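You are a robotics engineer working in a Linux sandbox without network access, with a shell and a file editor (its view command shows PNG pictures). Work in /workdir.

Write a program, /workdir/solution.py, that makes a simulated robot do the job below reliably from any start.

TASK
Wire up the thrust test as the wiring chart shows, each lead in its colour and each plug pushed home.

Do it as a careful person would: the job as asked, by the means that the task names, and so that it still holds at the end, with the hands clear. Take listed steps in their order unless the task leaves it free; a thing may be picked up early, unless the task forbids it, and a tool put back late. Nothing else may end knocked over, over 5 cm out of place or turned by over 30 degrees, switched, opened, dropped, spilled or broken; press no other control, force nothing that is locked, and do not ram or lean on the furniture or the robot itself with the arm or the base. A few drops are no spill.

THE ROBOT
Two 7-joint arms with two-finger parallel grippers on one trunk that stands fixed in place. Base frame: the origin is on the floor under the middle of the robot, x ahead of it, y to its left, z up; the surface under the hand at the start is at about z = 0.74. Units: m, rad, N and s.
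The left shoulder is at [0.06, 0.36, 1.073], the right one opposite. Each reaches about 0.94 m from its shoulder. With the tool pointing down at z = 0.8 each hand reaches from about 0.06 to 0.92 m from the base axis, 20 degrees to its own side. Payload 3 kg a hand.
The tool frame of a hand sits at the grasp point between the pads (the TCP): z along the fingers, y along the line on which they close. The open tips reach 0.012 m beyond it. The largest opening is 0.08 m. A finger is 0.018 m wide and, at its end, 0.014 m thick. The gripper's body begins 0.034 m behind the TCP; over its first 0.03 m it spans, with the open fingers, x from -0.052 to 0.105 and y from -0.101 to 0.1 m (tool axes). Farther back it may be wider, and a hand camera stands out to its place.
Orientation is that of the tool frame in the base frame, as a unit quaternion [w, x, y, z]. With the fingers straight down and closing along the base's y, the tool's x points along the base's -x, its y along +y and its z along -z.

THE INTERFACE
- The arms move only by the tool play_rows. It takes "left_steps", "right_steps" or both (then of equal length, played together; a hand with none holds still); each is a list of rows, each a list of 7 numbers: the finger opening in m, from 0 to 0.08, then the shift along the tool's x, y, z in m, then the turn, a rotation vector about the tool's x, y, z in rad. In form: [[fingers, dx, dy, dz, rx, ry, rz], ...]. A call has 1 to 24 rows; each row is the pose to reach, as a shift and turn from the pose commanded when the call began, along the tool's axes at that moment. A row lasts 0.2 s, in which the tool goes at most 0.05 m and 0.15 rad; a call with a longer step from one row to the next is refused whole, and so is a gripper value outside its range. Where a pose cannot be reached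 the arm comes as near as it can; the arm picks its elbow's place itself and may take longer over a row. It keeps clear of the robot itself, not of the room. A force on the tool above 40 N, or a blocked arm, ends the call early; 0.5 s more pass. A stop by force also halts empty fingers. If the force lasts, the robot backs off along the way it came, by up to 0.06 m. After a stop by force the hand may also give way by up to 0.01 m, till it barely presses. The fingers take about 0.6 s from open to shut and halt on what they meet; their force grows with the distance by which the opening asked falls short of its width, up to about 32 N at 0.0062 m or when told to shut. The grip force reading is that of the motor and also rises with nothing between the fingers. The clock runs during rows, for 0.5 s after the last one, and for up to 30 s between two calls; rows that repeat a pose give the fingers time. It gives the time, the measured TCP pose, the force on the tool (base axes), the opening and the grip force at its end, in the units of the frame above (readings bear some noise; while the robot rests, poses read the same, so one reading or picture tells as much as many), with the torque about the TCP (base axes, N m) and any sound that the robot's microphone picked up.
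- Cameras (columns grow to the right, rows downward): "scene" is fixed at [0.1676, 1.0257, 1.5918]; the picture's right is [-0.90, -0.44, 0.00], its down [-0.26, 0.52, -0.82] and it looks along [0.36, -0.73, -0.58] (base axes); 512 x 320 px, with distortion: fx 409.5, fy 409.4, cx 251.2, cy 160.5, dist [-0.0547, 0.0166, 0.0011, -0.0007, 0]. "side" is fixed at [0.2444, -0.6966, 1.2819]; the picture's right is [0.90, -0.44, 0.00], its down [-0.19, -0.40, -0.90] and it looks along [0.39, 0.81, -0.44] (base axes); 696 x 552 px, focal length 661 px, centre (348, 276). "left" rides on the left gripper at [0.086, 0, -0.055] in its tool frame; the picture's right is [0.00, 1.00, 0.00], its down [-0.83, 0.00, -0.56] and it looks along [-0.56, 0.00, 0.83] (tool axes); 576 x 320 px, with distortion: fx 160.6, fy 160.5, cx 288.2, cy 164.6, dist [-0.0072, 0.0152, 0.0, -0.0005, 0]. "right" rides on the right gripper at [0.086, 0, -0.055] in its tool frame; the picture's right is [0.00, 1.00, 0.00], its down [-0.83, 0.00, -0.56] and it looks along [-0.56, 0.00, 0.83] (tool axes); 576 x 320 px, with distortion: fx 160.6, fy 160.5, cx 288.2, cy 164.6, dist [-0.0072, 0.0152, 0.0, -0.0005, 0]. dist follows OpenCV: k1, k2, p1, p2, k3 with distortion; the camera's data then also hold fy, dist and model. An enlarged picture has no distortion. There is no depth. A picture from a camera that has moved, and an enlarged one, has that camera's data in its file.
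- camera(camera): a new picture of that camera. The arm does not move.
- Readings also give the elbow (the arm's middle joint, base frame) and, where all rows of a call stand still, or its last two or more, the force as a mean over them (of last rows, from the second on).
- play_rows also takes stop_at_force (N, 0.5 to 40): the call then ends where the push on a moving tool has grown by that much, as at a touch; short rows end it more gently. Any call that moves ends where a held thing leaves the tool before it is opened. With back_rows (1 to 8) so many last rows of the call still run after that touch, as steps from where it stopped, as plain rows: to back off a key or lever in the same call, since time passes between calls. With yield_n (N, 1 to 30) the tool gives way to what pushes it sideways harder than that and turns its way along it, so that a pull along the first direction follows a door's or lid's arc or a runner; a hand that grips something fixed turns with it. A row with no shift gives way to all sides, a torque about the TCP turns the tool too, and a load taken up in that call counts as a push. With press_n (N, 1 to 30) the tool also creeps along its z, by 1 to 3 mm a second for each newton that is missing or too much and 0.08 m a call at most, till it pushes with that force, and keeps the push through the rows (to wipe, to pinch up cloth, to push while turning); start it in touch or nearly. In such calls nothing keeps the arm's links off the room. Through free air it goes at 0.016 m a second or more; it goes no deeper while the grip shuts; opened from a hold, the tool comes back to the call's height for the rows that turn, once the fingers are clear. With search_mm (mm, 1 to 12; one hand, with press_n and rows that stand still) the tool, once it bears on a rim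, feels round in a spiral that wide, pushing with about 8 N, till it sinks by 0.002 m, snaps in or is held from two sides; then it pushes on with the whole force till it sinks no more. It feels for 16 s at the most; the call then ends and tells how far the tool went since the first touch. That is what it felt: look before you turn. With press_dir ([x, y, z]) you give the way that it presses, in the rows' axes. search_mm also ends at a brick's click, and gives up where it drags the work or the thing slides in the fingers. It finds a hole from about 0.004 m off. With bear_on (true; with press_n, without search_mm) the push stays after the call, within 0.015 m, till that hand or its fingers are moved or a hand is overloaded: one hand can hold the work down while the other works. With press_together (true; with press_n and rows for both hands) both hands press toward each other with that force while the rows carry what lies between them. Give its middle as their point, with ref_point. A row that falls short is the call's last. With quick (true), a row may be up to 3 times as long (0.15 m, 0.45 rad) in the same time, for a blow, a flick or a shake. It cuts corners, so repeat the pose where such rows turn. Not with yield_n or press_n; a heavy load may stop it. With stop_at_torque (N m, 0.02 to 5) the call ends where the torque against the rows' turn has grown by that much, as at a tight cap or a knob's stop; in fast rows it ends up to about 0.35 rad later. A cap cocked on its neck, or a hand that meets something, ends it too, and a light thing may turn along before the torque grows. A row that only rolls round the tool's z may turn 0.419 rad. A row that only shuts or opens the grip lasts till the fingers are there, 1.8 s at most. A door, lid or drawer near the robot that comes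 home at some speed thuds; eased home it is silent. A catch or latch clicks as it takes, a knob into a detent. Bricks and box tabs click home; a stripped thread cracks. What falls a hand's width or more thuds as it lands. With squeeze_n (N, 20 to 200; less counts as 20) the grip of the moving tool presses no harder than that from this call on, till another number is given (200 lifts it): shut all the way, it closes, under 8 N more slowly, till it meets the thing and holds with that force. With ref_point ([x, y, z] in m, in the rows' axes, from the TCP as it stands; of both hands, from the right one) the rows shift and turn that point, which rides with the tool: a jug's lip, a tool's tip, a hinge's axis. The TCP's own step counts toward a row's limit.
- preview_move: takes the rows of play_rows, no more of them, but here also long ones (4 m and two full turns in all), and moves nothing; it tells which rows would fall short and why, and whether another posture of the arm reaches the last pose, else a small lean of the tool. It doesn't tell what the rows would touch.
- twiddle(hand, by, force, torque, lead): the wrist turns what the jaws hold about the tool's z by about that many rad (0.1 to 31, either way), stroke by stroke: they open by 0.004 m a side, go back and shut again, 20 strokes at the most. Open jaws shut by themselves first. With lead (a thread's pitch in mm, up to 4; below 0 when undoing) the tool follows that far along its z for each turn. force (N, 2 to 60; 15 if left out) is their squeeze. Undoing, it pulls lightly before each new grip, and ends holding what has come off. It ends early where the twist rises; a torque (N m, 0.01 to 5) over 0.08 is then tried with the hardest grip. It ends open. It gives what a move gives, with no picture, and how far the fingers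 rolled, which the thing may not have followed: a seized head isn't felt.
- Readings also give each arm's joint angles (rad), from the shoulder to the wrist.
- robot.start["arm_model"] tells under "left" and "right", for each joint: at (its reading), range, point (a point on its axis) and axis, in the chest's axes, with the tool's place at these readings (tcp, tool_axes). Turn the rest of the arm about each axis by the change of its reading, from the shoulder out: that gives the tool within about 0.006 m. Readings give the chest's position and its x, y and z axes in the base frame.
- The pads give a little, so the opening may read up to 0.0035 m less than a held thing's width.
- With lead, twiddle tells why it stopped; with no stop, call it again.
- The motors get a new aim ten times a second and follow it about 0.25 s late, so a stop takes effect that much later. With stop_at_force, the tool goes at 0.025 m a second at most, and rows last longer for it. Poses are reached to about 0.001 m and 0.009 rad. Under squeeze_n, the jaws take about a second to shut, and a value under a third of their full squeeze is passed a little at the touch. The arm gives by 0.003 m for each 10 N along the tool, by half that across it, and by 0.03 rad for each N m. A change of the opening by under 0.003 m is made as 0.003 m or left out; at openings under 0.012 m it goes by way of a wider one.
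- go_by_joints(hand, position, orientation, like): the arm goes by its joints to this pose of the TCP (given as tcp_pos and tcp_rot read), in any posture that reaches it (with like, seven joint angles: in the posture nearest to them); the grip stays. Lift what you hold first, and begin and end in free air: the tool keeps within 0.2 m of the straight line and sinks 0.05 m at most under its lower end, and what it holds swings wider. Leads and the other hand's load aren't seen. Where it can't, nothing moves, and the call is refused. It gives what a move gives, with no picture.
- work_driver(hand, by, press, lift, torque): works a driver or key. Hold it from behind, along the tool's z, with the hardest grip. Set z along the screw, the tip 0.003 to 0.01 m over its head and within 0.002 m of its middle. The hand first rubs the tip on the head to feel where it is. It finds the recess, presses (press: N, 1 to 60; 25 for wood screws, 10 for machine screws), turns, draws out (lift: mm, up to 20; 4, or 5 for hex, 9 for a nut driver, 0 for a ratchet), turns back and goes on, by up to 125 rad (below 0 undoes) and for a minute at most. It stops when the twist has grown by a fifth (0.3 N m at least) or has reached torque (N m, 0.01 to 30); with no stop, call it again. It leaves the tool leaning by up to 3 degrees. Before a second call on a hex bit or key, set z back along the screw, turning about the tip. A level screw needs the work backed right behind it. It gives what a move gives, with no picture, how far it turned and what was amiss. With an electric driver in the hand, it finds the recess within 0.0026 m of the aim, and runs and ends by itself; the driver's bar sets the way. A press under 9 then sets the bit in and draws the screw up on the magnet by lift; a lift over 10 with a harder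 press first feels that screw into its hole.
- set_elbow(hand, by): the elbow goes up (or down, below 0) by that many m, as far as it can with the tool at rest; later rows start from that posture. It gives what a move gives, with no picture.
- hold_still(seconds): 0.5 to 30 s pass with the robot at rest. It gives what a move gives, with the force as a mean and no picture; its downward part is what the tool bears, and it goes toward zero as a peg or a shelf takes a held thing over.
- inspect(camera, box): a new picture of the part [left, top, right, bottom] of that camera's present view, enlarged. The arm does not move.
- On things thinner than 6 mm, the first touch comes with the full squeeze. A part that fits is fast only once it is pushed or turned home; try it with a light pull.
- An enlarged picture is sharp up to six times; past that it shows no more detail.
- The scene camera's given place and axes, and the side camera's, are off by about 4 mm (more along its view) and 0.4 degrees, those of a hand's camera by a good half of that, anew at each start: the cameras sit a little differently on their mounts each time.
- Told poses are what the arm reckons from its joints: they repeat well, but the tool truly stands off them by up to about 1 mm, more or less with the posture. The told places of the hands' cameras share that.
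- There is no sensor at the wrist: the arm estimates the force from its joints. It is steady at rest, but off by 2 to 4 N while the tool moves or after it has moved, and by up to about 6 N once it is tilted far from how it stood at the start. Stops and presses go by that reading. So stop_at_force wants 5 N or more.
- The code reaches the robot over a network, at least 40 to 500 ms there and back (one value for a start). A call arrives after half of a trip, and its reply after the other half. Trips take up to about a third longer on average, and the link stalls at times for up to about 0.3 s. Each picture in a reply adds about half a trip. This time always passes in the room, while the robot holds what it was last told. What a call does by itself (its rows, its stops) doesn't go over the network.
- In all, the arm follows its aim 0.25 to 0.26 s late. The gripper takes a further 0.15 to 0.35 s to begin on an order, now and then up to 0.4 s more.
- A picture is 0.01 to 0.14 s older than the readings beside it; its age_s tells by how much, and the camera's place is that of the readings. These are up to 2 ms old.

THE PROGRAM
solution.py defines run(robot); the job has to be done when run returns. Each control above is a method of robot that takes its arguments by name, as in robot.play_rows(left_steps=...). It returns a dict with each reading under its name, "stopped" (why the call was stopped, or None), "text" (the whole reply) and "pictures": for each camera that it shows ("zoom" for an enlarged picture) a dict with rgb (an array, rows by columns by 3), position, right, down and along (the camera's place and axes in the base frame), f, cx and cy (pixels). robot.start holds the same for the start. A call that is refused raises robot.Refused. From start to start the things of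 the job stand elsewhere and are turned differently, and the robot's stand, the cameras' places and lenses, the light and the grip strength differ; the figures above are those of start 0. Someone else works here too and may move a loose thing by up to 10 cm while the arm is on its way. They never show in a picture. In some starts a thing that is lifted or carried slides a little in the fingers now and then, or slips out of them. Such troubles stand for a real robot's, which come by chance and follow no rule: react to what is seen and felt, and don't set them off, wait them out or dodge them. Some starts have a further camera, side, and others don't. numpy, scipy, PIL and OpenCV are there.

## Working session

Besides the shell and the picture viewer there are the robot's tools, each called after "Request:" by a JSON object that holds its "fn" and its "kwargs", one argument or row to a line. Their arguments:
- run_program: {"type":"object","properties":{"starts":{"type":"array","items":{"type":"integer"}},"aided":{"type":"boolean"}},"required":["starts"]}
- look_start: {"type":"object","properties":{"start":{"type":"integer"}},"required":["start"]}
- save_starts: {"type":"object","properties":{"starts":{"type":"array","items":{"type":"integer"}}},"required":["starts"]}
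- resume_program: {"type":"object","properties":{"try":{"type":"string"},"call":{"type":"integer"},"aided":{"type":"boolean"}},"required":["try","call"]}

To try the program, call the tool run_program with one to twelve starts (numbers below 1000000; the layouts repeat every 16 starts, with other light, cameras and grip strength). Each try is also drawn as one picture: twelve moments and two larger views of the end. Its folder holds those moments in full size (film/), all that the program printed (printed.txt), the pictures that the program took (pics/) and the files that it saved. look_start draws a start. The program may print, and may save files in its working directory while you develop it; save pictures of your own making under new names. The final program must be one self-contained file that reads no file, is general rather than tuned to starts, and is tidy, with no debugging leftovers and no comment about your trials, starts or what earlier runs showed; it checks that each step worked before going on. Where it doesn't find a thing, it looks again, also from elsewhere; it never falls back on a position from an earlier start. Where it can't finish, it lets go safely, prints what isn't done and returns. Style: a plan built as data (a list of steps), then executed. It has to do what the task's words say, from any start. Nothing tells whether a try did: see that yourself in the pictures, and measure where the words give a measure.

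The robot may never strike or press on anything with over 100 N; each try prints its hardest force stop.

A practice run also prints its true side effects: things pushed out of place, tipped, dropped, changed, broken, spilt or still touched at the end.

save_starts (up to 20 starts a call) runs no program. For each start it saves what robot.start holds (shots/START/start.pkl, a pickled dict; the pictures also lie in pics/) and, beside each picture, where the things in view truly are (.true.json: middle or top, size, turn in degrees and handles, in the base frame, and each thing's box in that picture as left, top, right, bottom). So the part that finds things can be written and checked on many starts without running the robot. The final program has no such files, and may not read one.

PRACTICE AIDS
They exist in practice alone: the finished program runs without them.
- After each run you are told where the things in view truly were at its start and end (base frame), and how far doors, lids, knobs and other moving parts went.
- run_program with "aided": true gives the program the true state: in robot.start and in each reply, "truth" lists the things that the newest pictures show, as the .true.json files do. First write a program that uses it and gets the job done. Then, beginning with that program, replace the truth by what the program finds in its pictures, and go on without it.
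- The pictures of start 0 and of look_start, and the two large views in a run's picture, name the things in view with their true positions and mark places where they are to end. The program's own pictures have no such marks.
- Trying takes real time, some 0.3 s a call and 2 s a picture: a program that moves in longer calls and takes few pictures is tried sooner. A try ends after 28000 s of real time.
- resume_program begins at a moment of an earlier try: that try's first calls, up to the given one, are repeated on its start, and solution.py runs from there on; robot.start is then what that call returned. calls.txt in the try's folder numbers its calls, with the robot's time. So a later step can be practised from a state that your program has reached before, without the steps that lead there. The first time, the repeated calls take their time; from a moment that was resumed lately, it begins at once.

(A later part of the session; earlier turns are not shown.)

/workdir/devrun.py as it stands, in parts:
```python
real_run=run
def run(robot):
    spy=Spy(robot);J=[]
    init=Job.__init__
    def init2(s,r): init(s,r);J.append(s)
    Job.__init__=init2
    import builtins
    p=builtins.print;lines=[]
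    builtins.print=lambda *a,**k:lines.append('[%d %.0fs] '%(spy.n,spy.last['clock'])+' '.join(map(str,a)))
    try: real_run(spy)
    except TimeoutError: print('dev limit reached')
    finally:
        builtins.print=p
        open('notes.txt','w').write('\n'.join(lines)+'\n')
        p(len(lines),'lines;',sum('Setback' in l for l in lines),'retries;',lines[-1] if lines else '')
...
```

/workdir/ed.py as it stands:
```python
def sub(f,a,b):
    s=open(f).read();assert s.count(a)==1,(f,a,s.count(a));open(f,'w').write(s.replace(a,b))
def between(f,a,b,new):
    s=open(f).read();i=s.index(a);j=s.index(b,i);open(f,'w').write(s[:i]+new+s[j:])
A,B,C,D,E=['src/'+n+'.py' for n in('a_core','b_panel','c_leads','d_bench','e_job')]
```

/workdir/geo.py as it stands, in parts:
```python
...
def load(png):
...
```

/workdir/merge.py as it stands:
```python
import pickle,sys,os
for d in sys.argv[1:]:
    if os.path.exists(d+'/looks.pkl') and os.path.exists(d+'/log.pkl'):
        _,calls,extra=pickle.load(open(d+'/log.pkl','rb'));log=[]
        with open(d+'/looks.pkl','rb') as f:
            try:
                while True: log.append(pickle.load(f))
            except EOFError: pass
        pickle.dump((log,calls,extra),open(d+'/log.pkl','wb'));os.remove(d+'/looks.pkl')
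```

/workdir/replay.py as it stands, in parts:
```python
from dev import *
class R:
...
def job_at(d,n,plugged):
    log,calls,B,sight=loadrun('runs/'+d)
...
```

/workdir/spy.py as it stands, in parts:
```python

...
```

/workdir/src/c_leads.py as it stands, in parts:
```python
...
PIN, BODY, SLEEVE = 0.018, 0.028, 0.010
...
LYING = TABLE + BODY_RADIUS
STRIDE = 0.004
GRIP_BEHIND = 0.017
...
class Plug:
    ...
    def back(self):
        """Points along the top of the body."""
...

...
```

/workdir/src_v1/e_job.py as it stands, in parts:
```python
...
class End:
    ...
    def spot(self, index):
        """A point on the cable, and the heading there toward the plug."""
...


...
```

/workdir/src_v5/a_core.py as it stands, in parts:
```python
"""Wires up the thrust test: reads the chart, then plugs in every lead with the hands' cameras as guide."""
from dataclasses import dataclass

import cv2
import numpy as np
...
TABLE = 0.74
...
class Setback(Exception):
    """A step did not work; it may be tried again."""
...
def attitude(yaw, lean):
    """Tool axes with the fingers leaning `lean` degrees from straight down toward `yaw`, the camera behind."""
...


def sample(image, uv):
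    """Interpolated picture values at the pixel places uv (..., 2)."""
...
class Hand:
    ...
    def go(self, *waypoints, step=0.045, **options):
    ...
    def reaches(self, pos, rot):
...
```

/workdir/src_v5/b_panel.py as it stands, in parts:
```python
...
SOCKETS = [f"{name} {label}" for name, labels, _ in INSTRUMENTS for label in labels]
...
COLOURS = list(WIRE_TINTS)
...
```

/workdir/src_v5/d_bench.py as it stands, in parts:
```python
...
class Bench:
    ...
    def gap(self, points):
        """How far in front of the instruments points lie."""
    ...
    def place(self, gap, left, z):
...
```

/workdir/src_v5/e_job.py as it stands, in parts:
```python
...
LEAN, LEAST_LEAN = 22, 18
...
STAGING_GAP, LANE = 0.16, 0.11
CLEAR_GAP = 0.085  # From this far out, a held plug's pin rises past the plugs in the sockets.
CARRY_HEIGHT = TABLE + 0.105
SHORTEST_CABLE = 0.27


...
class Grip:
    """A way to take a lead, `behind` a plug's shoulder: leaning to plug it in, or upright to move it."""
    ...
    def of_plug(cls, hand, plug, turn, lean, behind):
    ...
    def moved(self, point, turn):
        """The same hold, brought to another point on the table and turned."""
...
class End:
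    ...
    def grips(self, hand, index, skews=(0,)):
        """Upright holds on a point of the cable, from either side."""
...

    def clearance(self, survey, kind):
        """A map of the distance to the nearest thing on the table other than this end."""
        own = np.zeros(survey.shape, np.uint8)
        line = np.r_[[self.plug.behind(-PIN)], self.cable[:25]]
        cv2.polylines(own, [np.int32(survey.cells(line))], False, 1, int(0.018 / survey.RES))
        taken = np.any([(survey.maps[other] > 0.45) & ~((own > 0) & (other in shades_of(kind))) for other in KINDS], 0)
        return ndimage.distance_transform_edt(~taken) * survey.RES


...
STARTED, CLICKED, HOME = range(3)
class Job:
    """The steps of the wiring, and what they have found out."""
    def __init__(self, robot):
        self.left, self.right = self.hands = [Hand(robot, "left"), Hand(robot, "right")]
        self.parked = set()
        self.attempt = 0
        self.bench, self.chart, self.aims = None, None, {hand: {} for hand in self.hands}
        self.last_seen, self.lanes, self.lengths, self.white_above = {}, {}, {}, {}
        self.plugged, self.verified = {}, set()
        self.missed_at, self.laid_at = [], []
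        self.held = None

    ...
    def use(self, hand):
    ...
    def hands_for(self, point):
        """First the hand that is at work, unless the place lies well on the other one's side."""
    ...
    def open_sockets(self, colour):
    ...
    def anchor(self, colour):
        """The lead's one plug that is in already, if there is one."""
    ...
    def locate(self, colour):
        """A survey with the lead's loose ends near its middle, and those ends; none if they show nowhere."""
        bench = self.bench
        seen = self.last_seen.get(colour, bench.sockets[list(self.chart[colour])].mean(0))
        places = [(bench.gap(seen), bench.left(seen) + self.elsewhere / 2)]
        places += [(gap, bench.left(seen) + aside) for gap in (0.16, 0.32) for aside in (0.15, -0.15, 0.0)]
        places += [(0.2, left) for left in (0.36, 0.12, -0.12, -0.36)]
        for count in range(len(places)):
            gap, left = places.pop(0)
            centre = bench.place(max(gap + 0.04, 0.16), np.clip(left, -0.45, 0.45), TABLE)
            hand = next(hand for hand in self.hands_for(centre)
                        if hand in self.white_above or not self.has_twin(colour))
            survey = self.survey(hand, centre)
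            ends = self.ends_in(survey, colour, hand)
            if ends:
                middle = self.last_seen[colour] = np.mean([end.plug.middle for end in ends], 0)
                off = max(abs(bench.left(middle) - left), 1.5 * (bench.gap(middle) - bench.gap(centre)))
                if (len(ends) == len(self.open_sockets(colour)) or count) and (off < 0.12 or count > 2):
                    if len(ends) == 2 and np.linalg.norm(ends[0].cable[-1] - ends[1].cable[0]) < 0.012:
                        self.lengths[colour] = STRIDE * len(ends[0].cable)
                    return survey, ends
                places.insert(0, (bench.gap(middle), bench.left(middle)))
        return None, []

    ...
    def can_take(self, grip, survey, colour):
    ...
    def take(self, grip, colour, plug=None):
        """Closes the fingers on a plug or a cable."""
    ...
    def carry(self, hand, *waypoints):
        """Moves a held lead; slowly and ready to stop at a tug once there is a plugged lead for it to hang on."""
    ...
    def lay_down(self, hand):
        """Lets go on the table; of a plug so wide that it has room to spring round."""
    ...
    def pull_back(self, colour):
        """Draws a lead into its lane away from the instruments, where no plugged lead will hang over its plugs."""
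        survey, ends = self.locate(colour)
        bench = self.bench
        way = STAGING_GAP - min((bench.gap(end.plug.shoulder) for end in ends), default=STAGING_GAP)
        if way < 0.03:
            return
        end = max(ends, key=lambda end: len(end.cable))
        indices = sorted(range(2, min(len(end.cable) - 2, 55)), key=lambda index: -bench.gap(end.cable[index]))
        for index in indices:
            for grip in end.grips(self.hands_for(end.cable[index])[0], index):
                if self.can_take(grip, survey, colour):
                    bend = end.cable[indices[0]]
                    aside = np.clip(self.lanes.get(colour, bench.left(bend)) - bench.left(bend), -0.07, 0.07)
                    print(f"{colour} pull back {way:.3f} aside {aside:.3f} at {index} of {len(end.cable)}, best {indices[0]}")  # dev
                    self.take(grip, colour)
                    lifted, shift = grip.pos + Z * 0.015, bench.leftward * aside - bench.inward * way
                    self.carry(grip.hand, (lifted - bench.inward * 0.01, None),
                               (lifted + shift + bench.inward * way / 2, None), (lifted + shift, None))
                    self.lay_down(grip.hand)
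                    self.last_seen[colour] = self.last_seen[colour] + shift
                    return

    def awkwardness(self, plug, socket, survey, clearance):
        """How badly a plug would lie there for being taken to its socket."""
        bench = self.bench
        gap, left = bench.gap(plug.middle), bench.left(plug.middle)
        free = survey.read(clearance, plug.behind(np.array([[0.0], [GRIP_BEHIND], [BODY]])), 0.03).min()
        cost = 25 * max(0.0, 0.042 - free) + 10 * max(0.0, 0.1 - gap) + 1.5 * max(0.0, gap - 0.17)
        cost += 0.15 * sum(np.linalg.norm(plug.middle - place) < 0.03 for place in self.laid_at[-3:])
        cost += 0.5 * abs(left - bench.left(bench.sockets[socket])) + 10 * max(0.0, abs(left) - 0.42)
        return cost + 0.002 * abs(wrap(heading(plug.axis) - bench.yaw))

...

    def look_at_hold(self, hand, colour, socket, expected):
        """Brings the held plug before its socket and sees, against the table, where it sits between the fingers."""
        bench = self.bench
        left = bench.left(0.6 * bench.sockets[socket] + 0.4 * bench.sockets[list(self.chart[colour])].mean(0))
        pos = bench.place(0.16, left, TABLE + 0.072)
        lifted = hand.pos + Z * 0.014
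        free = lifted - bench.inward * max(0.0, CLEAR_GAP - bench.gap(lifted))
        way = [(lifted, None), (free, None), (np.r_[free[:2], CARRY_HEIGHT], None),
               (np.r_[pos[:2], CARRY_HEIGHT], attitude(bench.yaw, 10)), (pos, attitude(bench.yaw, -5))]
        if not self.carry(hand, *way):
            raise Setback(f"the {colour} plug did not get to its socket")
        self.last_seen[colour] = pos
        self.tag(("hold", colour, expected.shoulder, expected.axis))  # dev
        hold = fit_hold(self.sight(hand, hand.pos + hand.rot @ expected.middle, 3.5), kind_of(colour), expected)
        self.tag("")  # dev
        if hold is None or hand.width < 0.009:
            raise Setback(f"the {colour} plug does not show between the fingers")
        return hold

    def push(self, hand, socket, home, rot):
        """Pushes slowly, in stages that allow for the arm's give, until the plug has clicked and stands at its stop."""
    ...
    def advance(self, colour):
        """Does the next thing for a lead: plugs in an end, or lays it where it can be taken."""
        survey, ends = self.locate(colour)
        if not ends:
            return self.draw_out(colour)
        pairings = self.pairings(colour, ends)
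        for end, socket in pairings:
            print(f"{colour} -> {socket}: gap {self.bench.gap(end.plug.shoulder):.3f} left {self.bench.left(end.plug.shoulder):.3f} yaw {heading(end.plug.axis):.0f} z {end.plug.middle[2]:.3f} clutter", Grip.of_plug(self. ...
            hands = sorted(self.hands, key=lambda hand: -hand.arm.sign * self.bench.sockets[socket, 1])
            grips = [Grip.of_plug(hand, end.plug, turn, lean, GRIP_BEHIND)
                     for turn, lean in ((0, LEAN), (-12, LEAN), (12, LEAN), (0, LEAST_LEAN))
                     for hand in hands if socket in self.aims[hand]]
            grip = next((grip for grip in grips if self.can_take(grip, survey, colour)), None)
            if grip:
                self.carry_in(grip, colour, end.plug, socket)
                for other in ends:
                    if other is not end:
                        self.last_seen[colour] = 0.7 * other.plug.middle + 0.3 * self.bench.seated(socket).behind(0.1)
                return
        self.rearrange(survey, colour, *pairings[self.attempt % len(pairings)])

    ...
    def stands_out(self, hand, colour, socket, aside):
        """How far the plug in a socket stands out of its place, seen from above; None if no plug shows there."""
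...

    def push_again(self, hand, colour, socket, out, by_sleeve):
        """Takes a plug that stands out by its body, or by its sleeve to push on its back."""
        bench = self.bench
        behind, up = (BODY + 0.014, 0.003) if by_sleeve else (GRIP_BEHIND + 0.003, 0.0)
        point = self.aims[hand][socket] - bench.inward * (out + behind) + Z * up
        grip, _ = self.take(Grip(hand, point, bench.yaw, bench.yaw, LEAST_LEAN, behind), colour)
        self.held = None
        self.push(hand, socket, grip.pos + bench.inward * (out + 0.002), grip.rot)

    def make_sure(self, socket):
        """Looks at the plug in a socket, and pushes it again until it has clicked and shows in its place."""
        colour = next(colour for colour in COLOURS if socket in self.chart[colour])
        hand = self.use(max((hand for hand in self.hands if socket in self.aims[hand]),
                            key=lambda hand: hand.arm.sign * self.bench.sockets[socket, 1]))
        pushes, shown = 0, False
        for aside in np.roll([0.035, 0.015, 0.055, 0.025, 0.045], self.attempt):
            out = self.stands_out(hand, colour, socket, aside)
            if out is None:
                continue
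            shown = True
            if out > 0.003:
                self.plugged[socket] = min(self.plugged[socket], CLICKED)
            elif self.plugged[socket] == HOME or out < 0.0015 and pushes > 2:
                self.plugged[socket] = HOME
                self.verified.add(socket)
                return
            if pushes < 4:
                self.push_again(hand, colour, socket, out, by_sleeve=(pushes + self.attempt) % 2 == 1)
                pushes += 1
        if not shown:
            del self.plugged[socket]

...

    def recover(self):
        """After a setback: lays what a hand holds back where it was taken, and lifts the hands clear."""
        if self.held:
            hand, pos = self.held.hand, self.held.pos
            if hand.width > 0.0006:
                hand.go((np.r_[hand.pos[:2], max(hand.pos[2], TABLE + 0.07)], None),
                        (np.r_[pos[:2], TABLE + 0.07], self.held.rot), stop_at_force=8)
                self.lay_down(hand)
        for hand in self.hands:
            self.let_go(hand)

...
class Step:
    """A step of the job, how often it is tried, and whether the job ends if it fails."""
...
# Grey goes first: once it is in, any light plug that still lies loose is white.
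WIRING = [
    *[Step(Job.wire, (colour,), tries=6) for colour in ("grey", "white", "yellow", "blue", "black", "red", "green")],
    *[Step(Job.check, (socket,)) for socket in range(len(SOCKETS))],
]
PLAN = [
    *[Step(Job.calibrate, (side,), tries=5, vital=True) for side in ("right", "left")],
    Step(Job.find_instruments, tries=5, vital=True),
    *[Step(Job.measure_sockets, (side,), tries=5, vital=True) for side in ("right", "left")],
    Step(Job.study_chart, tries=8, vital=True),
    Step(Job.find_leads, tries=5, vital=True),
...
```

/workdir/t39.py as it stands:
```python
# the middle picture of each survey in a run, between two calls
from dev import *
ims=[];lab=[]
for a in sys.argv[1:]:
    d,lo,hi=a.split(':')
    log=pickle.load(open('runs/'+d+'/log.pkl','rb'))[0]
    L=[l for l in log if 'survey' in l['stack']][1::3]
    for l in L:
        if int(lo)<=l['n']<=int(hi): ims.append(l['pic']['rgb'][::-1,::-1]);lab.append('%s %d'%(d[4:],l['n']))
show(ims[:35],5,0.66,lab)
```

```bash
cd /workdir && cat > e2.py <<'E'
from ed import *
sub(E,"SHORTEST_CABLE = 0.27\n","SHORTEST_CABLE, LONGEST_CABLE = 0.27, 0.37\n")
sub(E,'''    def clearance(self, survey, kind):
''','''    def crosses(self, other):
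        """Whether the two legs of a lead cross before they meet in its bend."""
        return np.linalg.norm(self.cable[:30, None, :2] - other.cable[:30, :2], axis=-1).min() < 0.005

    def clearance(self, survey, kind):
''')
sub(E,"self.missed_at, self.laid_at = [], []","self.missed_at, self.laid_at, self.untangled = [], [], []")
between(E,'''        end = max(ends, key=lambda end: len(end.cable))
''','''    def awkwardness(''','''        spots = sorted(((end, index) for end in ends for index in range(2, min(len(end.cable) - 2, 55))),
                       key=lambda spot: -bench.gap(spot[0].cable[spot[1]]))
        for end, index in spots:
            for grip in end.grips(self.hands_for(end.cable[index])[0], index):
                if self.can_take(grip, survey, colour):
                    bend = bench.left(spots[0][0].cable[spots[0][1]])
                    aside = np.clip(self.lanes.get(colour, bend) - bend, -0.07, 0.07)
                    print(f"{colour} pull back {way:.3f} aside {aside:.3f} at {index} of {len(end.cable)}, best {spots[0][1]}")  # dev
                    self.take(grip, colour)
                    lifted, shift = grip.pos + Z * 0.015, bench.leftward * aside - bench.inward * way
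                    self.carry(grip.hand, (lifted - bench.inward * 0.01, None),
                               (lifted + shift + bench.inward * way / 2, None), (lifted + shift, None))
                    self.lay_down(grip.hand)
                    self.last_seen[colour] = self.last_seen[colour] + shift
                    return

    def pull_back_beside(self, colour):
        """Does that again for the loose neighbours of a lead, which its wiring may have dragged along."""
        for other, lane in self.lanes.items():
            if len(self.open_sockets(other)) == 2 and 0 < abs(lane - self.lanes.get(colour, lane)) < 1.9 * LANE:
                self.pull_back(other)

    def lay_out(self, hand, colour):
        """Lifts a lead clear by the plug in the hand, so that it untwists, and lays it down as an open U."""
        bench, grip, length = self.bench, self.held, self.lengths.get(colour, LONGEST_CABLE)
        rot = attitude(grip.yaw + bench.yaw - grip.forward, grip.lean)
        top, fall = length + 0.065, length / 2 + 0.06
        course = [(0.06, -0.035, top), (0.06 + 0.85 * fall, -0.035, top - fall), (0.2, 0.04, 0.04)]
        others = [bench.left(place) for other, place in self.last_seen.items()
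                  if other != colour and self.open_sockets(other)]
        near = bench.left(np.array([hand.pos, bench.sockets[list(self.chart[colour])].mean(0)]))
        lanes = sorted(np.arange(-0.36, 0.37, 0.02), key=lambda left: 0.15 * np.abs(near - left).sum()
                       - np.min(np.abs(np.subtract(others, left)), initial=0.14))
        for left in lanes:
            way = [(bench.place(gap, left + aside, TABLE + up), rot) for gap, aside, up in course]
            if all(hand.reaches(*pose) for pose in way):
                print(f"   lay out {colour} from {near[0]:.2f} to {left:.2f} length {length:.3f}", np.round(others, 2))  # dev
                if not hand.go((hand.pos + Z * 0.1, None), *way, stop_at_force=8):
                    raise Setback(f"the {colour} lead did not come free")
                self.last_seen[colour] = bench.place(0.2, left, LYING)
                return self.lay_down(hand)
        raise Setback(f"there is no place to lay the {colour} lead out")

    def untangle(self, survey, colour, ends):
        """Lays a lead out anew if its legs cross and one of its plugs can be taken. True if it did."""
        if len(ends) == 2 and ends[0].crosses(ends[1]) and self.untangled.count(colour) < 2:
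            for behind, turn, end, hand in product((GRIP_BEHIND, 0.006, 0.027), (0, 180), ends,
                                                   self.hands_for(self.last_seen[colour])):
                grip = Grip.of_plug(hand, end.plug, turn, 0, behind)
                if self.can_take(grip, survey, colour):
                    print(f"{colour} untangle behind {behind} turn {turn} {hand.side}")  # dev
                    self.take(grip, colour, end.plug)
                    self.untangled.append(colour)
                    self.lay_out(hand, colour)
                    return True
        return False

''')
sub(A,"from dataclasses import dataclass\n","from dataclasses import dataclass\nfrom itertools import product\n")
sub(E,'''        pairings = self.pairings(colour, ends)
''','''        if self.untangle(survey, colour, ends):
            return
        pairings = self.pairings(colour, ends)
''')
between(E,'''    def push_again(''','''        pushes, shown = 0, False''','''    def take_seated(self, hand, colour, socket, out, by_sleeve=False):
        """Takes a plug in a socket by its body, or by its sleeve to push on its back."""
        bench = self.bench
        behind, up = (BODY + 0.014, 0.003) if by_sleeve else (GRIP_BEHIND + 0.003, 0.0)
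        point = self.aims[hand][socket] - bench.inward * (out + behind) + Z * up
        grip, _ = self.take(Grip(hand, point, bench.yaw, bench.yaw, LEAST_LEAN, behind), colour)
        self.held = None
        return grip

    def hand_at(self, socket):
        return self.use(max((hand for hand in self.hands if socket in self.aims[hand]),
                            key=lambda hand: hand.arm.sign * self.bench.sockets[socket, 1]))

    def make_sure(self, socket):
        """Looks at the plug in a socket, and pushes it again until it has clicked and shows in its place."""
        colour, hand = next(colour for colour in COLOURS if socket in self.chart[colour]), self.hand_at(socket)
''')
sub(E,'''                self.push_again(hand, colour, socket, out, by_sleeve=(pushes + self.attempt) % 2 == 1)
''','''                grip = self.take_seated(hand, colour, socket, out, by_sleeve=(pushes + self.attempt) % 2 == 1)
                self.push(hand, socket, grip.pos + self.bench.inward * (out + 0.002), grip.rot)
''')
sub(E,'''    def recover(self):
''','''    def unplug(self, colour, socket):
        """Pulls a plug straight out of its socket and brings it out over the table. Gives the hand that holds it."""
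        bench, hand = self.bench, self.hand_at(socket)
        out = self.stands_out(hand, colour, socket, 0.035 + self.elsewhere / 2)
        if out is None:
            raise Setback(f"the {colour} plug does not show in {SOCKETS[socket]}")
        grip = self.take_seated(hand, colour, socket, out)
        self.plugged[socket] = STARTED
        if not hand.shift(-bench.inward * (PIN + 0.012), step=0.002, stop_at_force=35) or hand.width < 0.009:
            raise Setback(f"the {colour} plug did not come out of {SOCKETS[socket]}")
        del self.plugged[socket]
        self.held = grip.moved(bench.place(0.17, self.left_before(colour, socket), TABLE), 0)
        self.last_seen[colour] = self.held.point
        self.carry(hand, *self.way_up(hand), (np.r_[self.held.pos[:2], CARRY_HEIGHT], None))
        return hand

    def start_over(self, colour):
        """Where a lead is only half in, or a plug will not go home: pulls its plugs out and lays it out anew."""
        if any(self.plugged.get(k) != HOME for k in self.chart[colour]):
            for socket in [k for k in self.chart[colour] if k in self.plugged]:
                hand = self.unplug(colour, socket)
                if self.anchor(colour):
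                    self.lay_down(hand)
                else:
                    self.lay_out(hand, colour)

    def recover(self):
''')
between(E,'''    def look_at_hold(''','''        if not self.carry(hand, *way):''','''    def left_before(self, colour, socket):
        """Where to hold a plug before its socket: a little toward the lead's other one, to leave the cable slack."""
        sockets = self.bench.sockets
        return self.bench.left(0.6 * sockets[socket] + 0.4 * sockets[list(self.chart[colour])].mean(0))

    def way_up(self, hand):
        """The way on which a held plug gets to the carrying height without touching those in the sockets."""
        lifted = hand.pos + Z * 0.014
        free = lifted - self.bench.inward * max(0.0, CLEAR_GAP - self.bench.gap(lifted))
        return [(lifted, None), (free, None), (np.r_[free[:2], CARRY_HEIGHT], None)]

    def look_at_hold(self, hand, colour, socket, expected):
        """Brings the held plug before its socket and sees, against the table, where it sits between the fingers."""
        bench = self.bench
        pos = bench.place(0.16, self.left_before(colour, socket), TABLE + 0.072)
        way = [*self.way_up(hand), (np.r_[pos[:2], CARRY_HEIGHT], attitude(bench.yaw, 10)),
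               (pos, attitude(bench.yaw, -5))]
''')
between(E,'''WIRING = [''','''PLAN = [''','''WIRING = [
    *[Step(action, (colour,), tries) for colour in ("grey", "white", "yellow", "blue", "black", "red", "green")
      for action, tries in ((Job.wire, 4), (Job.start_over, 3), (Job.wire, 5), (Job.pull_back_beside, 2))],
    *[Step(Job.check, (socket,)) for socket in range(len(SOCKETS))],
]
''')
E
PYTHONPATH=. python3 e2.py; cat build.sh; sed -n '/^# Grey goes first/,/^def carry_out/p' src/e_job.py
```

```text
cd /workdir
if [ $# -gt 0 ]; then cat src/[a-y]_*.py "$@" > solution.py; else cat src/[a-y]_*.py | grep -v '# dev$' > solution.py; fi
python3 -m py_compile solution.py
# Grey goes first: once it is in, any light plug that still lies loose is white.
WIRING = [
    *[Step(action, (colour,), tries) for colour in ("grey", "white", "yellow", "blue", "black", "red", "green")
      for action, tries in ((Job.wire, 4), (Job.start_over, 3), (Job.wire, 5), (Job.pull_back_beside, 2))],
    *[Step(Job.check, (socket,)) for socket in range(len(SOCKETS))],
]
PLAN = [
    *[Step(Job.calibrate, (side,), tries=5, vital=True) for side in ("right", "left")],
    Step(Job.find_instruments, tries=5, vital=True),
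    *[Step(Job.measure_sockets, (side,), tries=5, vital=True) for side in ("right", "left")],
    Step(Job.study_chart, tries=8, vital=True),
    Step(Job.find_leads, tries=5, vital=True),
    *[Step(Job.pull_back, (colour,)) for colour in ("grey", "blue", "white", "yellow", "red", "green", "black")],
    *WIRING * 3,
]


def carry_out(job, step, refused):
```

```bash
cd /workdir && cat > e3.py <<'E'
from ed import *
sub(E,'''                    if len(ends) == 2 and np.linalg.norm(ends[0].cable[-1] - ends[1].cable[0]) < 0.012:
                        self.lengths[colour] = STRIDE * len(ends[0].cable)
''','''                    if len(ends) == 2 and np.linalg.norm(ends[0].cable[-1] - ends[1].cable[0]) < 0.012:
                        self.lengths.setdefault(colour, np.clip(STRIDE * len(ends[0].cable), *CABLE_LENGTHS))
''')
sub(E,"SHORTEST_CABLE, LONGEST_CABLE = 0.27, 0.37\n","CABLE_LENGTHS = SHORTEST_CABLE, LONGEST_CABLE = 0.27, 0.37\n")
E
PYTHONPATH=. python3 e3.py; cat > exp7.py <<'E'

# ---- experiment: pretend that leads are stuck, so that they are pulled out and laid out anew
import random
_rng=random.Random(int(abs(hash(str(np.round(np.random.rand(),6))))%9999))
_cs=_rng.sample(["grey","white","yellow","blue","black","red","green"],3);_half=set(_cs[:2]);_full={_cs[2]}
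_advance=Job.advance
def advance(self,colour):
    if colour in _half and self.anchor(colour): raise Setback('EXP pretend stuck')
    return _advance(self,colour)
Job.advance=advance
_so=Job.start_over
def start_over(self,colour):
    if colour in _full and self.chart[colour][0] in self.plugged: self.plugged[self.chart[colour][0]]=CLICKED;print('EXP not home',colour)
    _half.discard(colour);_full.discard(colour)
    return _so(self,colour)
for _s in PLAN:
    if _s.action is _so: _s.action=start_over
E
cat > t47.py <<'E'
# reach of the lay-out course
from replay import *
J,S=job_at('017_start36',503,[11,13,7,12,4,8]);B=J.bench
for dx in (0,-0.05):
  for hand in J.hands:
    for yaw,lean in ((0,0),(180,0),(0,18)):
      for length in (0.28,0.37):
        top, fall = length + 0.065, length / 2 + 0.06
        course = [(0.06, -0.035, top), (0.06 + 0.85 * fall, -0.035, top - fall), (0.2, 0.04, 0.04)]
        ok=[l for l in np.arange(-0.36,0.37,0.04) if all(hand.reaches(B.place(g,l+a,TABLE+u)+X*dx,attitude(yaw,lean)) for g,a,u in course)]
        print(dx,hand.side,yaw,lean,length,np.round(ok[:1]+ok[-1:],2),len(ok))
E
python3 t47.py
```

```text
0 left 0 0 0.28 [0.08 0.36] 8
0 left 0 0 0.37 [0.16 0.36] 6
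0 left 180 0 0.28 [0.08 0.36] 8
0 left 180 0 0.37 [0.16 0.36] 6
0 left 0 18 0.28 [-0.04  0.32] 9
0 left 0 18 0.37 [-0.    0.32] 8
0 right 0 0 0.28 [-0.36 -0.  ] 10
0 right 0 0 0.37 [-0.36 -0.08] 8
0 right 180 0 0.28 [-0.36 -0.  ] 10
0 right 180 0 0.37 [-0.36 -0.08] 8
0 right 0 18 0.28 [-0.36  0.12] 13
0 right 0 18 0.37 [-0.36  0.08] 12
-0.05 left 0 0 0.28 [-0.    0.36] 10
-0.05 left 0 0 0.37 [0.04 0.36] 9
-0.05 left 180 0 0.28 [-0.    0.36] 10
-0.05 left 180 0 0.37 [0.04 0.36] 9
-0.05 left 0 18 0.28 [-0.12  0.36] 12
-0.05 left 0 18 0.37 [-0.04  0.36] 10
-0.05 right 0 0 0.28 [-0.36  0.08] 12
-0.05 right 0 0 0.37 [-0.36  0.04] 11
-0.05 right 180 0 0.28 [-0.36  0.08] 12
-0.05 right 180 0 0.37 [-0.36  0.04] 11
-0.05 right 0 18 0.28 [-0.36  0.2 ] 15
-0.05 right 0 18 0.37 [-0.36  0.16] 14
```

```bash
cd /workdir && cat > e4.py <<'E'
from ed import *
between(E,'''        rot = attitude(grip.yaw + bench.yaw - grip.forward, grip.lean)
''','''        others = [bench.left(place)''','''        top, fall = length + 0.075, length / 2 + 0.07
        course = [(0.08, -0.035, top, 24), (0.08 + 0.8 * fall, -0.035, top - fall, 18), (0.2, 0.04, 0.04, grip.lean)]
        turn = grip.yaw - grip.forward
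        facing = attitude(0, 0).T @ attitude(turn, 0)
''')
sub(E,'''            way = [(bench.place(gap, left + aside, TABLE + up), rot) for gap, aside, up in course]
''','''            way = [(bench.place(gap, left + aside, TABLE + up), attitude(bench.yaw, lean) @ facing)
                   for gap, aside, up, lean in course]
''')
sub(E,'''        turn = grip.yaw - grip.forward
        facing = attitude(0, 0).T @ attitude(turn, 0)
''','''        facing = attitude(grip.forward, 0).T @ attitude(grip.yaw, 0)
''')
sub(E,"*way, stop_at_force=8):\n                    raise Setback(f\"the {colour} lead did not come free\")","*way, stop_at_force=10):\n                    raise Setback(f\"the {colour} lead did not come free\")")
sub(E,'''            for behind, turn, end, hand in product((GRIP_BEHIND, 0.006, 0.027), (0, 180), ends,
                                                   self.hands_for(self.last_seen[colour])):
''','''            hands = sorted(self.hands, key=lambda hand: -hand.arm.sign * self.last_seen[colour][1])
            for hand, behind, turn, end in product(hands, (GRIP_BEHIND, 0.006, 0.027), (0, 180), ends):
''')
E
PYTHONPATH=. python3 e4.py; cat > t47.py <<'E'
# reach of the lay-out course
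from replay import *
J,S=job_at('017_start36',503,[11,13,7,12,4,8]);B=J.bench
for dx in (0,-0.05):
  for hand in J.hands:
    for yaw,lean in ((0,0),(180,0),(0,18)):
      for length in (0.28,0.37):
        top, fall = length + 0.075, length / 2 + 0.07
        course = [(0.08, -0.035, top, 24), (0.08 + 0.8 * fall, -0.035, top - fall, 18), (0.2, 0.04, 0.04, lean)]
        facing=attitude(33,0).T@attitude(33+yaw,0)
        ok=[l for l in np.arange(-0.36,0.37,0.04) if all(hand.reaches(B.place(g,l+a,TABLE+u)+X*dx,attitude(0,le)@facing) for g,a,u,le in course)]
        print(dx,hand.side,yaw,lean,length,np.round(ok[:1]+ok[-1:],2),len(ok))
E
python3 t47.py; sed -n '/def lay_out/,/def awkwardness/p' src/e_job.py
```

```text
0 left 0 0 0.28 [-0.08  0.36] 12
0 left 0 0 0.37 [-0.04  0.36] 11
0 left 180 0 0.28 [-0.08  0.36] 12
0 left 180 0 0.37 [-0.04  0.36] 11
0 left 0 18 0.28 [-0.08  0.32] 10
0 left 0 18 0.37 [-0.04  0.32] 9
0 right 0 0 0.28 [-0.36  0.16] 14
0 right 0 0 0.37 [-0.36  0.12] 13
0 right 180 0 0.28 [-0.36  0.16] 14
0 right 180 0 0.37 [-0.36  0.12] 13
0 right 0 18 0.28 [-0.36  0.16] 14
0 right 0 18 0.37 [-0.36  0.12] 13
-0.05 left 0 0 0.28 [-0.16  0.36] 14
-0.05 left 0 0 0.37 [-0.12  0.36] 13
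-0.05 left 180 0 0.28 [-0.16  0.36] 14
-0.05 left 180 0 0.37 [-0.12  0.36] 13
-0.05 left 0 18 0.28 [-0.16  0.36] 13
-0.05 left 0 18 0.37 [-0.12  0.36] 12
-0.05 right 0 0 0.28 [-0.36  0.2 ] 15
-0.05 right 0 0 0.37 [-0.36  0.2 ] 15
-0.05 right 180 0 0.28 [-0.36  0.2 ] 15
-0.05 right 180 0 0.37 [-0.36  0.2 ] 15
-0.05 right 0 18 0.28 [-0.36  0.24] 16
-0.05 right 0 18 0.37 [-0.36  0.2 ] 15
    def lay_out(self, hand, colour):
        """Lifts a lead clear by the plug in the hand, so that it untwists, and lays it down as an open U."""
        bench, grip, length = self.bench, self.held, self.lengths.get(colour, LONGEST_CABLE)
        top, fall = length + 0.075, length / 2 + 0.07
        course = [(0.08, -0.035, top, 24), (0.08 + 0.8 * fall, -0.035, top - fall, 18), (0.2, 0.04, 0.04, grip.lean)]
        facing = attitude(grip.forward, 0).T @ attitude(grip.yaw, 0)
        others = [bench.left(place) for other, place in self.last_seen.items()
                  if other != colour and self.open_sockets(other)]
        near = bench.left(np.array([hand.pos, bench.sockets[list(self.chart[colour])].mean(0)]))
        lanes = sorted(np.arange(-0.36, 0.37, 0.02), key=lambda left: 0.15 * np.abs(near - left).sum()
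                       - np.min(np.abs(np.subtract(others, left)), initial=0.14))
        for left in lanes:
            way = [(bench.place(gap, left + aside, TABLE + up), attitude(bench.yaw, lean) @ facing)
                   for gap, aside, up, lean in course]
            if all(hand.reaches(*pose) for pose in way):
                print(f"   lay out {colour} from {near[0]:.2f} to {left:.2f} length {length:.3f}", np.round(others, 2))  # dev
                if not hand.go((hand.pos + Z * 0.1, None), *way, stop_at_force=10):
                    raise Setback(f"the {colour} lead did not come free")
                self.last_seen[colour] = bench.place(0.2, left, LYING)
                return self.lay_down(hand)
        raise Setback(f"there is no place to lay the {colour} lead out")

    def untangle(self, survey, colour, ends):
        """Lays a lead out anew if its legs cross and one of its plugs can be taken. True if it did."""
        if len(ends) == 2 and ends[0].crosses(ends[1]) and self.untangled.count(colour) < 2:
            hands = sorted(self.hands, key=lambda hand: -hand.arm.sign * self.last_seen[colour][1])
            for hand, behind, turn, end in product(hands, (GRIP_BEHIND, 0.006, 0.027), (0, 180), ends):
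                grip = Grip.of_plug(hand, end.plug, turn, 0, behind)
                if self.can_take(grip, survey, colour):
                    print(f"{colour} untangle behind {behind} turn {turn} {hand.side}")  # dev
                    self.take(grip, colour, end.plug)
                    self.untangled.append(colour)
                    self.lay_out(hand, colour)
                    return True
        return False

    def awkwardness(self, plug, socket, survey, clearance):
```

View /workdir/start0/pics/000_side.png

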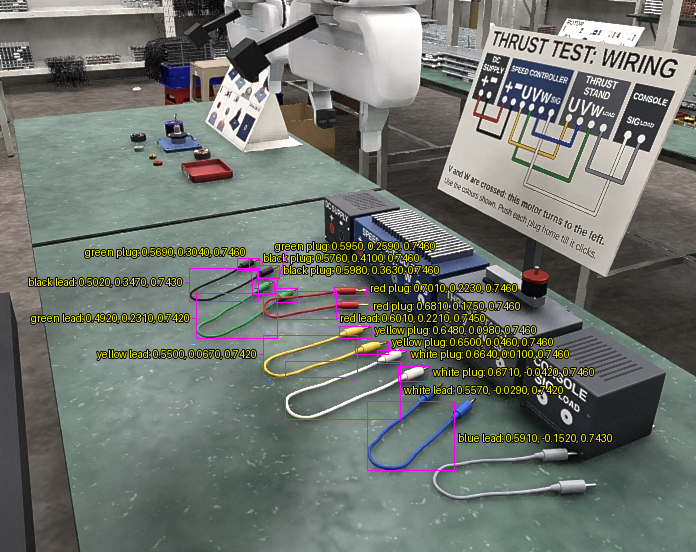

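```bash
cd /workdir && python3 - <<'E'
import json
for t in json.load(open([f for f in __import__('glob').glob('shots/0/**/*scene*.true.json',recursive=True)][0])):
    if 'plug' not in str(t.get('name')): print({k:v for k,v in t.items() if k!='box'})
E
bash build.sh spy.py devrun.py
```

```text
Traceback (most recent call last):
  File "<stdin>", line 3, in <module>
AttributeError: 'str' object has no attribute 'get'
```

Request:
{"fn": "run_program", "kwargs": {
  "starts": [50,52,43,45],
  "aided": true
}}

```text
start 50: the program ran to its end; ended at 1479 s after 765 calls; force stops 0; side effects: none; picture: runs/019_start50/film.png
truly, at the start (base frame, m): black lead middle [0.643, 0.389, 0.743]; black plug middle [0.713, 0.456, 0.746], turned -61.0 degrees; black plug middle [0.739, 0.41, 0.746], turned -64.0 degrees; green lead middle [0.655, 0.342, 0.745]; green plug middle [0.764, 0.326, 0.746], turned -109.0 degrees; green plug middle [0.74, 0.283, 0.746], turned -109.0 degrees; red lead middle [0.598, 0.192, 0.743]; red plug middle [0.685, 0.233, 0.746], turned -80.0 degrees; red plug middle [0.694, 0.182, 0.746], turned -80.0 degrees; yellow lead middle [0.612, 0.079, 0.742]; yellow plug middle [0.703, 0.124, 0.746], turned -79.0 degrees; yellow plug middle [0.714, 0.073, 0.746], turned -79.0 degrees; white lead middle [0.63, -0.024, 0.742]; white plug middle [0.73, 0.03, 0.746], turned -75.0 degrees; white plug middle [0.744, -0.02, 0.746], turned -75.0 degrees; blue lead middle [0.621, -0.101, 0.743]
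truly, at the end (base frame, m): black lead middle [0.714, 0.314, 0.762]; black plug middle [0.8, 0.383, 0.78], turned -90.0 degrees; black plug middle [0.8, 0.259, 0.78], turned -90.0 degrees; green lead middle [0.726, 0.045, 0.768]; green plug middle [0.8, 0.173, 0.78], turned -90.0 degrees; green plug middle [0.8, -0.072, 0.78], turned -90.0 degrees; red lead middle [0.713, 0.369, 0.763]; red plug middle [0.8, 0.426, 0.78], turned -90.0 degrees; red plug middle [0.8, 0.302, 0.78], turned -90.0 degrees; yellow lead middle [0.72, 0.112, 0.761]; yellow plug middle [0.8, 0.216, 0.78], turned -90.0 degrees; yellow plug middle [0.8, 0.014, 0.78], turned -90.0 degrees; white lead middle [0.722, -0.056, 0.763]; white plug middle [0.798, 0.087, 0.78], turned -89.0 degrees; white plug middle [0.798, -0.198, 0.78], turned -91.0 degrees; blue lead middle [0.718, 0.054, 0.762]
136 lines; 0 retries; [765 1479s] All plugs are home.

start 52: the program ran to its end; ended at 1570 s after 864 calls; force stops 1, the hardest at 42 N; side effects: none; picture: runs/019_start52/film.png
truly, at the start (base frame, m): black lead middle [0.629, 0.33, 0.743]; black plug middle [0.724, 0.349, 0.746], turned -94.0 degrees; black plug middle [0.72, 0.298, 0.746], turned -94.0 degrees; green lead middle [0.597, 0.189, 0.742]; green plug middle [0.688, 0.245, 0.746], turned -73.0 degrees; green plug middle [0.704, 0.195, 0.746], turned -73.0 degrees; red lead middle [0.664, 0.104, 0.743]; red plug middle [0.761, 0.112, 0.746], turned -101.0 degrees; red plug middle [0.751, 0.061, 0.746], turned -101.0 degrees; yellow lead middle [0.641, -0.009, 0.742]; yellow plug middle [0.742, 0.007, 0.746], turned -96.0 degrees; yellow plug middle [0.736, -0.045, 0.746], turned -96.0 degrees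; white lead middle [0.627, -0.122, 0.743]; white plug middle [0.735, -0.087, 0.746], turned -81.0 degrees; white plug middle [0.741, -0.133, 0.746], turned -92.0 degrees; blue lead middle [0.611, -0.142, 0.745]
truly, at the end (base frame, m): black lead middle [0.713, 0.218, 0.761]; black plug middle [0.8, 0.283, 0.78], turned -90.0 degrees; black plug middle [0.8, 0.159, 0.78], turned -90.0 degrees; green lead middle [0.725, -0.055, 0.77]; green plug middle [0.8, 0.073, 0.78], turned -90.0 degrees; green plug middle [0.8, -0.172, 0.78], turned -90.0 degrees; red lead middle [0.713, 0.269, 0.762]; red plug middle [0.8, 0.326, 0.78], turned -90.0 degrees; red plug middle [0.8, 0.202, 0.78], turned -90.0 degrees; yellow lead middle [0.72, 0.013, 0.762]; yellow plug middle [0.8, 0.116, 0.78], turned -90.0 degrees; yellow plug middle [0.8, -0.086, 0.78], turned -90.0 degrees; white lead middle [0.726, -0.16, 0.765]; white plug middle [0.798, -0.013, 0.78], turned -90.0 degrees; white plug middle [0.798, -0.298, 0.78], turned -90.0 degrees; blue lead middle [0.725, -0.042, 0.764]
155 lines; 2 retries; [864 1570s] All plugs are home.

start 43: the program ran to its end; ended at 1533 s after 826 calls; force stops 0; side effects: none; picture: runs/019_start43/film.png
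truly, at the start (base frame, m): black lead middle [0.631, 0.443, 0.746]; black plug middle [0.719, 0.443, 0.748], turned 100.0 degrees; black plug middle [0.711, 0.397, 0.746], turned 54.0 degrees; green lead middle [0.613, 0.315, 0.742]; green plug middle [0.719, 0.298, 0.746], turned -111.0 degrees; green plug middle [0.699, 0.252, 0.746], turned -114.0 degrees; red lead middle [0.561, 0.175, 0.743]; red plug middle [0.658, 0.182, 0.746], turned -102.0 degrees; red plug middle [0.648, 0.131, 0.746], turned -102.0 degrees; yellow lead middle [0.568, 0.061, 0.742]; yellow plug middle [0.67, 0.052, 0.746], turned -110.0 degrees; yellow plug middle [0.652, 0.003, 0.746], turned -110.0 degrees; white lead middle [0.583, -0.081, 0.742]; white plug middle [0.69, -0.039, 0.746], turned -82.0 degrees; white plug middle [0.697, -0.091, 0.746], turned -82.0 degrees; blue lead middle [0.574, -0.195, 0.743]
truly, at the end (base frame, m): black lead middle [0.666, 0.265, 0.765]; black plug middle [0.75, 0.209, 0.78], turned 90.0 degrees; black plug middle [0.75, 0.333, 0.78], turned 89.0 degrees; green lead middle [0.676, -0.005, 0.768]; green plug middle [0.75, 0.123, 0.78], turned -90.0 degrees; green plug middle [0.75, -0.122, 0.78], turned -90.0 degrees; red lead middle [0.663, 0.319, 0.762]; red plug middle [0.75, 0.376, 0.78], turned -90.0 degrees; red plug middle [0.75, 0.252, 0.78], turned -90.0 degrees; yellow lead middle [0.671, 0.062, 0.761]; yellow plug middle [0.75, 0.166, 0.78], turned -90.0 degrees; yellow plug middle [0.75, -0.036, 0.78], turned -90.0 degrees; white lead middle [0.672, -0.106, 0.763]; white plug middle [0.748, 0.037, 0.78], turned -89.0 degrees; white plug middle [0.748, -0.249, 0.78], turned -90.0 degrees; blue lead middle [0.671, 0.011, 0.762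]
147 lines; 0 retries; [826 1533s] All plugs are home.

start 45: the program ran to its end; ended at 1619 s after 782 calls; force stops 3, the hardest at 42 N; side effects: none; picture: runs/019_start45/film.png
truly, at the start (base frame, m): black lead middle [0.559, 0.425, 0.743]; black plug middle [0.631, 0.491, 0.746], turned -62.0 degrees; black plug middle [0.655, 0.445, 0.746], turned -62.0 degrees; green lead middle [0.542, 0.355, 0.742]; green plug middle [0.648, 0.365, 0.746], turned -99.0 degrees; green plug middle [0.64, 0.314, 0.746], turned -99.0 degrees; red lead middle [0.515, 0.261, 0.744]; red plug middle [0.613, 0.253, 0.747], turned -108.0 degrees; red plug middle [0.591, 0.203, 0.746], turned -112.0 degrees; yellow lead middle [0.623, 0.252, 0.742]; yellow plug middle [0.72, 0.222, 0.746], turned -123.0 degrees; yellow plug middle [0.693, 0.178, 0.746], turned -121.0 degrees; white lead middle [0.603, 0.031, 0.742]; white plug middle [0.714, 0.06, 0.746], turned -89.0 degrees; white plug middle [0.716, 0.008, 0.746], turned -89.0 degrees; blue lead middle [0.592, -0.109, 0.743]
truly, at the end (base frame, m): black lead middle [0.664, 0.364, 0.762]; black plug middle [0.75, 0.434, 0.78], turned -90.0 degrees; black plug middle [0.75, 0.31, 0.78], turned -90.0 degrees; green lead middle [0.675, 0.095, 0.767]; green plug middle [0.75, 0.224, 0.78], turned -90.0 degrees; green plug middle [0.75, -0.021, 0.78], turned -90.0 degrees; red lead middle [0.664, 0.417, 0.766]; red plug middle [0.75, 0.352, 0.78], turned 90.0 degrees; red plug middle [0.75, 0.476, 0.78], turned 90.0 degrees; yellow lead middle [0.67, 0.167, 0.76]; yellow plug middle [0.75, 0.266, 0.78], turned -90.0 degrees; yellow plug middle [0.75, 0.064, 0.78], turned -90.0 degrees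; white lead middle [0.672, -0.005, 0.762]; white plug middle [0.748, 0.137, 0.78], turned -89.0 degrees; white plug middle [0.748, -0.148, 0.78], turned -90.0 degrees; blue lead middle [0.668, 0.104, 0.761]
148 lines; 4 retries; [782 1619s] All plugs are home.
```

```bash
cd /workdir && python3 merge.py runs/019_* ; for d in runs/019_*; do echo == $d; grep -E "pull back|untangle|lay out|Setback|rearrange" $d/notes.txt | cut -c1-170; done
```

```text
== runs/019_start43
[75 88s] grey pull back 0.103 aside -0.037 at 36 of 70, best 36
[91 117s] blue pull back 0.078 aside 0.020 at 35 of 70, best 35
[107 147s] white pull back 0.109 aside 0.021 at 45 of 90, best 45
[123 178s] yellow pull back 0.078 aside -0.030 at 34 of 75, best 34
[140 211s] red pull back 0.068 aside -0.018 at 37 of 70, best 37
[156 240s] green pull back 0.128 aside -0.061 at 38 of 80, best 38
[172 271s] black pull back 0.129 aside -0.036 at 36 of 70, best 36
[214 350s]    rearrange behind 0.017 clutter 0 cost 0.00 by [ 0.023  0.019 -0.007] turn 104 -> gap 0.140 left -0.338 yaw 0
[292 498s]    rearrange behind 0.017 clutter 0 cost 0.09 by [ 0.055  0.027 -0.006] turn 89 -> gap 0.100 left -0.115 yaw 0
[375 657s]    rearrange behind 0.017 clutter 0 cost 0.01 by [ 0.05   0.084 -0.002] turn -101 -> gap 0.100 left 0.101 yaw 0
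[456 825s]    rearrange behind 0.017 clutter 0 cost 0.04 by [-0.015  0.051 -0.006] turn 141 -> gap 0.180 left -0.125 yaw 0
[503 916s] black untangle behind 0.006 turn 0 left
[511 929s]    lay out black from 0.35 to 0.32 length 0.276 [0.11 0.17]
[524 975s]    rearrange behind 0.027 clutter 41 cost 0.88 by [ 0.079 -0.103 -0.007] turn -5 -> gap 0.100 left 0.184 yaw 0
[589 1103s]    rearrange behind 0.017 clutter 0 cost 0.02 by [ 0.062 -0.046 -0.006] turn -141 -> gap 0.120 left 0.309 yaw 0
[728 1396s]    rearrange behind 0.017 clutter 0 cost 0.06 by [-0.006 -0.047 -0.006] turn -140 -> gap 0.180 left 0.038 yaw 0
== runs/019_start45
[75 108s] grey pull back 0.090 aside 0.054 at 37 of 70, best 37
[91 141s] blue pull back 0.097 aside 0.034 at 34 of 70, best 34
[107 176s] white pull back 0.126 aside 0.002 at 45 of 89, best 45
[124 212s] yellow pull back 0.130 aside -0.070 at 39 of 75, best 42
[146 254s] green pull back 0.057 aside 0.003 at 38 of 80, best 38
[162 286s] black pull back 0.064 aside 0.065 at 32 of 69, best 32
[205 384s]    rearrange behind 0.017 clutter 0 cost 0.00 by [ 0.001  0.047 -0.006] turn 125 -> gap 0.140 left -0.338 yaw 0
[323 656s]    rearrange behind -0.012 clutter 0 cost 0.17 by [ 0.003  0.03  -0.005] turn -7 -> gap 0.140 left 0.121 yaw 0
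[368 749s]    rearrange behind -0.012 clutter 50 cost 1.18 by [ 0.006 -0.089 -0.004] turn 51 -> gap 0.160 left -0.061 yaw 0
[375 763s] Setback: the hand met something on its way down to the yellow lead.
[382 770s] Setback: the yellow lead cannot be taken anywhere.
[388 780s] Setback: the yellow lead cannot be taken anywhere.
[394 790s] Setback: the yellow lead cannot be taken anywhere.
[404 820s]    lay out yellow from 0.08 to -0.08 length 0.300 [ 0.05  0.38  0.2  -0.23]
[550 1174s]    rearrange behind 0.017 clutter 0 cost 0.00 by [ 0.033 -0.054 -0.006] turn -126 -> gap 0.120 left 0.288 yaw 0
[684 1471s]    rearrange behind 0.017 clutter 0 cost 0.06 by [-0.011 -0.048 -0.007] turn -139 -> gap 0.180 left 0.038 yaw 0
== runs/019_start50
[75 102s] grey pull back 0.065 aside -0.025 at 36 of 70, best 36
[91 133s] blue pull back 0.078 aside -0.027 at 36 of 70, best 36
[107 165s] white pull back 0.105 aside 0.020 at 47 of 89, best 47
[123 196s] yellow pull back 0.074 aside 0.027 at 36 of 75, best 36
[140 230s] red pull back 0.054 aside 0.026 at 34 of 70, best 34
[156 262s] green pull back 0.124 aside -0.043 at 24 of 80, best 37
[172 294s] black pull back 0.098 aside 0.056 at 38 of 69, best 38
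[214 376s]    rearrange behind 0.017 clutter 0 cost 0.00 by [ 0.039  0.028 -0.006] turn 117 -> gap 0.120 left -0.337 yaw 0
[359 686s]    rearrange behind 0.017 clutter 0 cost 0.05 by [ 0.045 -0.012 -0.006] turn -114 -> gap 0.120 left 0.021 yaw 0
[489 968s]    rearrange behind 0.017 clutter 0 cost 0.00 by [ 0.034 -0.069 -0.006] turn -133 -> gap 0.120 left 0.287 yaw 0
[542 1070s]    rearrange behind -0.012 clutter 2 cost 0.20 by [ 0.07   0.191 -0.006] turn 7 -> gap 0.100 left 0.330 yaw 0
[619 1228s]    rearrange behind 0.017 clutter 0 cost 0.12 by [-0.026 -0.184 -0.006] turn 28 -> gap 0.180 left -0.007 yaw 0
[667 1334s]    rearrange behind 0.017 clutter 0 cost 0.06 by [-0.014 -0.048 -0.007] turn -139 -> gap 0.180 left 0.038 yaw 0
== runs/019_start52
[75 87s] grey pull back 0.111 aside 0.008 at 35 of 70, best 35
[91 116s] blue pull back 0.062 aside -0.070 at 13 of 70, best 31
[107 144s] white pull back 0.086 aside 0.054 at 49 of 89, best 47
[123 175s] yellow pull back 0.102 aside 0.001 at 38 of 75, best 38
[139 204s] red pull back 0.121 aside 0.001 at 37 of 70, best 37
[156 235s] green pull back 0.062 aside 0.043 at 39 of 80, best 39
[172 262s] black pull back 0.082 aside -0.010 at 35 of 69, best 35
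[215 341s]    rearrange behind 0.017 clutter 0 cost 0.00 by [ 0.01   0.059 -0.006] turn 130 -> gap 0.140 left -0.337 yaw 0
[261 425s] blue pull back 0.046 aside -0.053 at 30 of 70, best 30
[303 520s]    rearrange behind -0.012 clutter 0 cost 0.25 by [ 0.046  0.018 -0.003] turn -11 -> gap 0.100 left -0.134 yaw 0
[323 552s]    rearrange behind -0.012 clutter 0 cost 0.23 by [-0.061 -0.06  -0.003] turn 10 -> gap 0.160 left -0.194 yaw 0
[330 563s] Setback: the hand met something on its way down to the white lead.
[337 569s]    rearrange behind -0.012 clutter 0 cost 0.83 by [-0.06  -0.059 -0.007] turn 11 -> gap 0.160 left -0.194 yaw 0
[357 602s]    rearrange behind 0.006 clutter 1 cost 0.15 by [ 0.039  0.027 -0.006] turn 43 -> gap 0.120 left -0.174 yaw 0
[364 613s] Setback: the hand met something on its way down to the white lead.
[371 619s]    rearrange behind -0.012 clutter 0 cost 0.25 by [ 0.021  0.076 -0.005] turn 45 -> gap 0.140 left -0.134 yaw 0
[453 785s]    rearrange behind 0.017 clutter 0 cost 0.05 by [ 0.035  0.001 -0.004] turn -111 -> gap 0.120 left 0.021 yaw 0
[507 889s] blue untangle behind 0.017 turn 0 right
[515 906s]    lay out blue from -0.24 to -0.24 length 0.280 [0.1  0.32 0.27]
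[557 1017s]    rearrange behind 0.242 clutter 90 cost 4.86 by [-0.027  0.03  -0.031] turn 7 -> gap 0.117 left -0.224 yaw -96
[573 1046s]    rearrange behind -0.012 clutter 63 cost 1.45 by [-0.004  0.12  -0.005] turn 153 -> gap 0.160 left -0.105 yaw 0
[762 1438s]    rearrange behind 0.017 clutter 0 cost 0.06 by [-0.015 -0.048 -0.008] turn -138 -> gap 0.180 left 0.038 yaw 0
```

```bash
cd /workdir && python3 t39.py 019_start43:495:600 019_start45:310:480 019_start52:250:600
```

```text
(no output)
```

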